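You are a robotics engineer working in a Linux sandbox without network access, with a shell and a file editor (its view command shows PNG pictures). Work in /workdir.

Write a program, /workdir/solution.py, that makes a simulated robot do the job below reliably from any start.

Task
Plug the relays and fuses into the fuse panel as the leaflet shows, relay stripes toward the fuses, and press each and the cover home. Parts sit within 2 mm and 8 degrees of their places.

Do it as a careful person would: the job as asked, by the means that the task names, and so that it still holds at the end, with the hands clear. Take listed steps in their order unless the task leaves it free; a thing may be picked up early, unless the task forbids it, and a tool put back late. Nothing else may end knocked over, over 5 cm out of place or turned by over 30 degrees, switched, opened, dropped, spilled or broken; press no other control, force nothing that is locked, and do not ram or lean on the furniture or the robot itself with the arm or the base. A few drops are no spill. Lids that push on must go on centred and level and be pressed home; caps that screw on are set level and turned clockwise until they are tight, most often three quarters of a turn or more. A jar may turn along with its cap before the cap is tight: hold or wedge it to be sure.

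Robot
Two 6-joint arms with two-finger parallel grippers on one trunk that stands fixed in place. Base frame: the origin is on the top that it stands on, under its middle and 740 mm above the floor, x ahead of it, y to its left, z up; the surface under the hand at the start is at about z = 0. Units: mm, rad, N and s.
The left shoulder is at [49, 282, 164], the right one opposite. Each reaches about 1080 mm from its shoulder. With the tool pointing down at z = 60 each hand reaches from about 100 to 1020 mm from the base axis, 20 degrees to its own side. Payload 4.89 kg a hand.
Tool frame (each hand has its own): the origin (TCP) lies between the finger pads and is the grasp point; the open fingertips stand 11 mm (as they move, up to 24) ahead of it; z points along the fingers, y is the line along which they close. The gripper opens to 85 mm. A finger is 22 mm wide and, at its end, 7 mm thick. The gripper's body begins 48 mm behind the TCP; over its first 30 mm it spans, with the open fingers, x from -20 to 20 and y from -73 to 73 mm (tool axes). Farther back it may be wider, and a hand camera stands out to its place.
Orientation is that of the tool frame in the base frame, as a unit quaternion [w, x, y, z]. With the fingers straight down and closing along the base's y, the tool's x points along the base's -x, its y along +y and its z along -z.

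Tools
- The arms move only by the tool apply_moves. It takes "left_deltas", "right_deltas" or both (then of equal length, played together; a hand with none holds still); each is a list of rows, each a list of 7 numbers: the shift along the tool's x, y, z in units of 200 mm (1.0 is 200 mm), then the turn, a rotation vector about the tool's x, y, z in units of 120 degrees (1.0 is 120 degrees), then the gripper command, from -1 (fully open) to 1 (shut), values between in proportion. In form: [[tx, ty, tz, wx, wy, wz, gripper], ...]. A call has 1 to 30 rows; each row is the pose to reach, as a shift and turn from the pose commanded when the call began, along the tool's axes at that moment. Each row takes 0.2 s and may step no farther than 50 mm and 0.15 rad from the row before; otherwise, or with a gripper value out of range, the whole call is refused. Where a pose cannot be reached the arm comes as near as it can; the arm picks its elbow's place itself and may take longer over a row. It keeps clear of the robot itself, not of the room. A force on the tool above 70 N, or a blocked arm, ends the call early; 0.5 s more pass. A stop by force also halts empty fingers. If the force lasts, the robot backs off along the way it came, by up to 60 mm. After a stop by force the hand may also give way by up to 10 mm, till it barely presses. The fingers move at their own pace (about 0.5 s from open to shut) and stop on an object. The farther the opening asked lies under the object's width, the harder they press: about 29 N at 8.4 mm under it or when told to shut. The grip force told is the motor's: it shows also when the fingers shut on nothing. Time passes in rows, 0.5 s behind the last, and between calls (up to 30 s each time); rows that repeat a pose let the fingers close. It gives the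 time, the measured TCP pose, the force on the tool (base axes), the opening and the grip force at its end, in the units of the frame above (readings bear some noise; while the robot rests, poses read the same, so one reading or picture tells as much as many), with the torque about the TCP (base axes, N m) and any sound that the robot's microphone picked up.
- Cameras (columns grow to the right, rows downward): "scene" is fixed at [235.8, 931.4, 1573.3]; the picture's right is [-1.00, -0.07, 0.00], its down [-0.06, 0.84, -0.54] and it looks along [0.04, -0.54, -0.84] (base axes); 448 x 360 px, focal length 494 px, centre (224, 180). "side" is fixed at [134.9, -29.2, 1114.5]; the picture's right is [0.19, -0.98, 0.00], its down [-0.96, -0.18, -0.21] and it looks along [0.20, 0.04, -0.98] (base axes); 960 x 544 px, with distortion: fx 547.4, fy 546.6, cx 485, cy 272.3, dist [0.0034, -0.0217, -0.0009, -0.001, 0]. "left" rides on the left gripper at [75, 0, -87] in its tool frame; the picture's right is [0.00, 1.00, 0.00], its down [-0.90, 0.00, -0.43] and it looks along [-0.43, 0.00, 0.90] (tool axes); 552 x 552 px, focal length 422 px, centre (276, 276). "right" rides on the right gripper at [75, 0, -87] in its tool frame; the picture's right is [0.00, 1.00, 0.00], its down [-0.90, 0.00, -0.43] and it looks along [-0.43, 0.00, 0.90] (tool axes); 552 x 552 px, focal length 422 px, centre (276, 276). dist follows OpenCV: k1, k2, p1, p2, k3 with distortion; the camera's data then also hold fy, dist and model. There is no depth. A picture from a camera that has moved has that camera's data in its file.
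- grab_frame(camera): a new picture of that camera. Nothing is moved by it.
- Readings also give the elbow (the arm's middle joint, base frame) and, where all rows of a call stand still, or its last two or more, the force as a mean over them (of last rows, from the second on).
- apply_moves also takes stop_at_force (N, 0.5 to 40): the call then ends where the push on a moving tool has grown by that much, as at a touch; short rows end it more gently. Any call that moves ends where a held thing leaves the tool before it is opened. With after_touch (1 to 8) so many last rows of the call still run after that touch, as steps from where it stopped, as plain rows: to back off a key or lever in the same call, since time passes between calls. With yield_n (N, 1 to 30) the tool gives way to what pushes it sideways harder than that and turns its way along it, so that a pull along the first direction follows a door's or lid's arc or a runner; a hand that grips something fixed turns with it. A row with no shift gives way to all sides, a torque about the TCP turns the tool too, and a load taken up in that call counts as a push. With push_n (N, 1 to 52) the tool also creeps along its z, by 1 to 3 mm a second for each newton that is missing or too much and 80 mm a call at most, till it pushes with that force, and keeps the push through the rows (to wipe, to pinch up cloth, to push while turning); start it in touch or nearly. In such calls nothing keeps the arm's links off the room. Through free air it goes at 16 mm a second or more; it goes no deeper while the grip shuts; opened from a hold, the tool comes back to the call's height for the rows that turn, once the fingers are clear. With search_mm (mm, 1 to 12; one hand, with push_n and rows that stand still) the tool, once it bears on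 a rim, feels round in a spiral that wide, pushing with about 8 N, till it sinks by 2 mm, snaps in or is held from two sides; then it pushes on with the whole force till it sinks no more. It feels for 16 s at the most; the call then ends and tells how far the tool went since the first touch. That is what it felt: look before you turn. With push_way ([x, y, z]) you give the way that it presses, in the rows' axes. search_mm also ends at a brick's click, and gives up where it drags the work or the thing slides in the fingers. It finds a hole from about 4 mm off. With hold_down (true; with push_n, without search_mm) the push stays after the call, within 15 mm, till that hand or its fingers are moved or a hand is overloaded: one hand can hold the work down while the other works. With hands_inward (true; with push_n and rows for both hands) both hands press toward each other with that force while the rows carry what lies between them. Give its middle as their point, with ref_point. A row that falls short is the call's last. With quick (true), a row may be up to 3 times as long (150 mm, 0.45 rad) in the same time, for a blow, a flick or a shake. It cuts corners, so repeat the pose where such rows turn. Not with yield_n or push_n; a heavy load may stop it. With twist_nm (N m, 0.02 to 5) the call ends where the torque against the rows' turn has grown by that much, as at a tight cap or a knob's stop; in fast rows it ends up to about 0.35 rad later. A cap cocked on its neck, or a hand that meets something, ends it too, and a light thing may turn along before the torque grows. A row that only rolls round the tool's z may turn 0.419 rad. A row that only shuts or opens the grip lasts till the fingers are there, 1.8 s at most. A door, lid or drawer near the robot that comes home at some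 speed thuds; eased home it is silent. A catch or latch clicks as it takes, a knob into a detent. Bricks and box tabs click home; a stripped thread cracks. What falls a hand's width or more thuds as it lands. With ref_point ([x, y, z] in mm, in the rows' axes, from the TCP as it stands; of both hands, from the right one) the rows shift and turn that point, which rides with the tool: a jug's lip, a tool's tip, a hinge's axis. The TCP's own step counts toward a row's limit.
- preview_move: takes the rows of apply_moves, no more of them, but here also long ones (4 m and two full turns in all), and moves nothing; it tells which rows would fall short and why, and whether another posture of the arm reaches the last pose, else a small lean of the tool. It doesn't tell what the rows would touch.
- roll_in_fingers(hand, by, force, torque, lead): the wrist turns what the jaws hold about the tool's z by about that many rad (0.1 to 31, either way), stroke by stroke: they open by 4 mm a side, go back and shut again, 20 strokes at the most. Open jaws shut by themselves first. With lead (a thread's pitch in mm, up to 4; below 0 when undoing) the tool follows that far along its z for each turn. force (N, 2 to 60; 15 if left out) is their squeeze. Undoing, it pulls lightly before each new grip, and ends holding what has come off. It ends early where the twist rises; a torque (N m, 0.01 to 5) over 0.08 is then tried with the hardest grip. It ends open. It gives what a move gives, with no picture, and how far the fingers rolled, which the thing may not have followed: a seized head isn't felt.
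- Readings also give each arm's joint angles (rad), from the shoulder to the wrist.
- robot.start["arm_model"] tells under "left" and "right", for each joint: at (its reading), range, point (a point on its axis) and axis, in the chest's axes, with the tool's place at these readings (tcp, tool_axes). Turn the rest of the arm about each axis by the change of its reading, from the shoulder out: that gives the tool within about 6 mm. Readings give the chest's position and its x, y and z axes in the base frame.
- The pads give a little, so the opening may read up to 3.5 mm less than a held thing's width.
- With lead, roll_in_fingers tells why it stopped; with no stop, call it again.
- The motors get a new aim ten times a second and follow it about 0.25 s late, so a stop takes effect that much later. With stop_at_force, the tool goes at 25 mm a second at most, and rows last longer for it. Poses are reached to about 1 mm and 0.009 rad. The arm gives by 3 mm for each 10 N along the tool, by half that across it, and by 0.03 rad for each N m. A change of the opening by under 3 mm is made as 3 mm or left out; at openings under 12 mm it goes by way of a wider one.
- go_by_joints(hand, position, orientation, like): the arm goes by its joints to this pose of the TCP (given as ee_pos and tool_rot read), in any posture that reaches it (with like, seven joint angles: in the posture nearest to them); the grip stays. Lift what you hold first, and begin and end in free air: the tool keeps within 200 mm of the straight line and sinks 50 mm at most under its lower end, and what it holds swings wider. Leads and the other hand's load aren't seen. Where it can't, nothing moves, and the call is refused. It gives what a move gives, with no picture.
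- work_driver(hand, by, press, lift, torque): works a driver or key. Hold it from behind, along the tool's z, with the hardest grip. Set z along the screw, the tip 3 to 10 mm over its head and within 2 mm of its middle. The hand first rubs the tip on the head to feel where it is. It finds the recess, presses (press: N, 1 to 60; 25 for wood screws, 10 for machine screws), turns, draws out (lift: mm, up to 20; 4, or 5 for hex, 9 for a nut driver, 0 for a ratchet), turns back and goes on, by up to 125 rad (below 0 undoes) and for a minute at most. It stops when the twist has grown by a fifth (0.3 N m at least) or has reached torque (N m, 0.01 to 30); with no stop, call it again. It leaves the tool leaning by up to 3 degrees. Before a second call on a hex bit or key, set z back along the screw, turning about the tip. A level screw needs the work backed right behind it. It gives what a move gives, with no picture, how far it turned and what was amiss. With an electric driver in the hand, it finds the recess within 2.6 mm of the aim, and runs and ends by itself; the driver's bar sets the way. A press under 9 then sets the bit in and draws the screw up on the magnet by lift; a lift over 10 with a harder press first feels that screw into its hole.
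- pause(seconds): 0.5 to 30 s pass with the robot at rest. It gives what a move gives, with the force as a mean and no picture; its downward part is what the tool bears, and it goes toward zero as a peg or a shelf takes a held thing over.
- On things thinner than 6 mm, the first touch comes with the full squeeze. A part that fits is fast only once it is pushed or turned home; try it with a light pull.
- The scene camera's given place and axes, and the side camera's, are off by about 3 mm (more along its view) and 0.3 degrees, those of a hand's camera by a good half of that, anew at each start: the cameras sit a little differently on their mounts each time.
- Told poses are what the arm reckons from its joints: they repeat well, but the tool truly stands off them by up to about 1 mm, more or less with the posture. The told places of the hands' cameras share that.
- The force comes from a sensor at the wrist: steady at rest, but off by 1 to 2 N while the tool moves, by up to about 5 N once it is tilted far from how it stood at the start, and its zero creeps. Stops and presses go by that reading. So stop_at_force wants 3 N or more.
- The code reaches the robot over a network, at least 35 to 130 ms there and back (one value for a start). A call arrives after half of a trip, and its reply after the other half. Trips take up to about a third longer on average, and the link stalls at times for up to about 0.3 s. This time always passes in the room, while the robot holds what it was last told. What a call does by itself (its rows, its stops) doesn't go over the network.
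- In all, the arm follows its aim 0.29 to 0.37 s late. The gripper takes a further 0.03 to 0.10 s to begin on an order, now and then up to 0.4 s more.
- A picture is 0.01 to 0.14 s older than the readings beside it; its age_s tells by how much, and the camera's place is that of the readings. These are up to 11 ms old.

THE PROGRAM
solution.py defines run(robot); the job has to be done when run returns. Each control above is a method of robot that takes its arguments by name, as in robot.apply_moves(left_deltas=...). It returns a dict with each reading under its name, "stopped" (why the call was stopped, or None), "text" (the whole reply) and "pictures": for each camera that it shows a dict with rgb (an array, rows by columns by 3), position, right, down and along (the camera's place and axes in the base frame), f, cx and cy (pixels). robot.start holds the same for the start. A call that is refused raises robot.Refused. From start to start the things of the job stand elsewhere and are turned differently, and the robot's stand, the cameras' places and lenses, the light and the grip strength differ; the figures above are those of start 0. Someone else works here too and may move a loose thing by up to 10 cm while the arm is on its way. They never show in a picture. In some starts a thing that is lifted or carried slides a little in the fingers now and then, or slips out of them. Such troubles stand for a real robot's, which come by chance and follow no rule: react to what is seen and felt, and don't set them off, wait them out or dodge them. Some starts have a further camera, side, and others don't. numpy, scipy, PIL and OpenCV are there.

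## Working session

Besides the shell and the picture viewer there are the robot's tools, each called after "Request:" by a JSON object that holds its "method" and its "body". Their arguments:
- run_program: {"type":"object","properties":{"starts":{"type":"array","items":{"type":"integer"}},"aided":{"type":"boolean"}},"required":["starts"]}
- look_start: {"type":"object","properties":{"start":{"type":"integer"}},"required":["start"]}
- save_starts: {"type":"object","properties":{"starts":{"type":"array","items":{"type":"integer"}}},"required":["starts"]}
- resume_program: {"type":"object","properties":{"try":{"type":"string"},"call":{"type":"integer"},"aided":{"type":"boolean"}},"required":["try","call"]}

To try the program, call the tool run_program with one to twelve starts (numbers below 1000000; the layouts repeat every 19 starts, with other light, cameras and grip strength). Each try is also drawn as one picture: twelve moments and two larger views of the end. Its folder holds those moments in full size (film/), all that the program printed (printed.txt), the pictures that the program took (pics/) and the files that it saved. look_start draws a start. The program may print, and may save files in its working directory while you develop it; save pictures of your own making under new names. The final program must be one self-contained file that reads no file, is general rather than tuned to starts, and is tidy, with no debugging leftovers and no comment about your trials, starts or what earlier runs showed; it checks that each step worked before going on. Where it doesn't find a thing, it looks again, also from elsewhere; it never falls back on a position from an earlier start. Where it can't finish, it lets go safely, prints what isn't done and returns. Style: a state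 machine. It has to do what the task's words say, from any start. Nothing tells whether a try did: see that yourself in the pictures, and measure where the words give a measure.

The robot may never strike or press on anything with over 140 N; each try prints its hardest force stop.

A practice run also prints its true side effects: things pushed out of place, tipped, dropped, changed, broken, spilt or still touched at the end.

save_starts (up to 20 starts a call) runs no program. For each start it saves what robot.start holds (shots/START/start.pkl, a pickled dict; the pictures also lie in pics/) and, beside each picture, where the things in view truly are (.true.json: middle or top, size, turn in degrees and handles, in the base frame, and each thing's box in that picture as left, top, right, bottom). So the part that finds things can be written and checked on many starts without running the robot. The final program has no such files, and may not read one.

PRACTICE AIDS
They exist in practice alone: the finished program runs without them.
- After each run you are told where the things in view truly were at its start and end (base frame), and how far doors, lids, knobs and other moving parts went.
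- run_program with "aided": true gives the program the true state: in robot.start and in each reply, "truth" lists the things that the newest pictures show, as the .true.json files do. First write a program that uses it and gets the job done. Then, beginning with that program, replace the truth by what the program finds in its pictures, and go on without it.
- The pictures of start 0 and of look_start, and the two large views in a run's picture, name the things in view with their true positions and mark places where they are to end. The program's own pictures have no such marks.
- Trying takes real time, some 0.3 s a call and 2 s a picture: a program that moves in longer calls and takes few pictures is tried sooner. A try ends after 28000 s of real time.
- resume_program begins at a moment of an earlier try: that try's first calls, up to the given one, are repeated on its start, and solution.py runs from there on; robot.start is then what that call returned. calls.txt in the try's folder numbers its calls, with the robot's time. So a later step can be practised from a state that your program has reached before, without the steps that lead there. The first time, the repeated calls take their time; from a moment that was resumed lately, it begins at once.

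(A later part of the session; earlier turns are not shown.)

View /workdir/work/m.png

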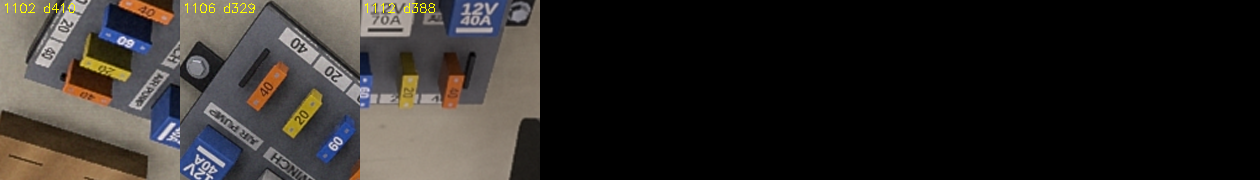

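View /workdir/runs/051_start373/film.png

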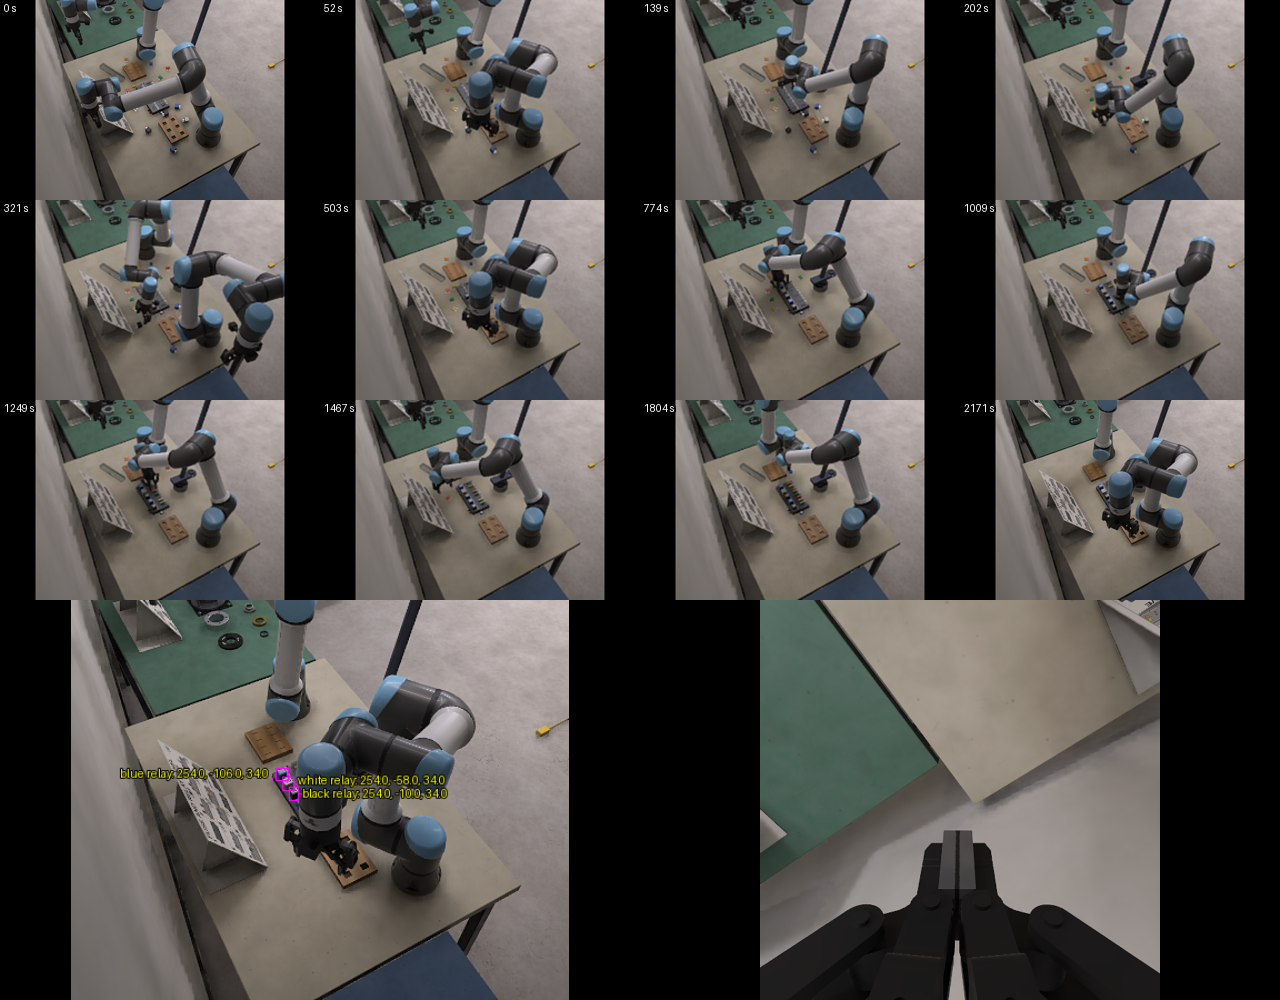

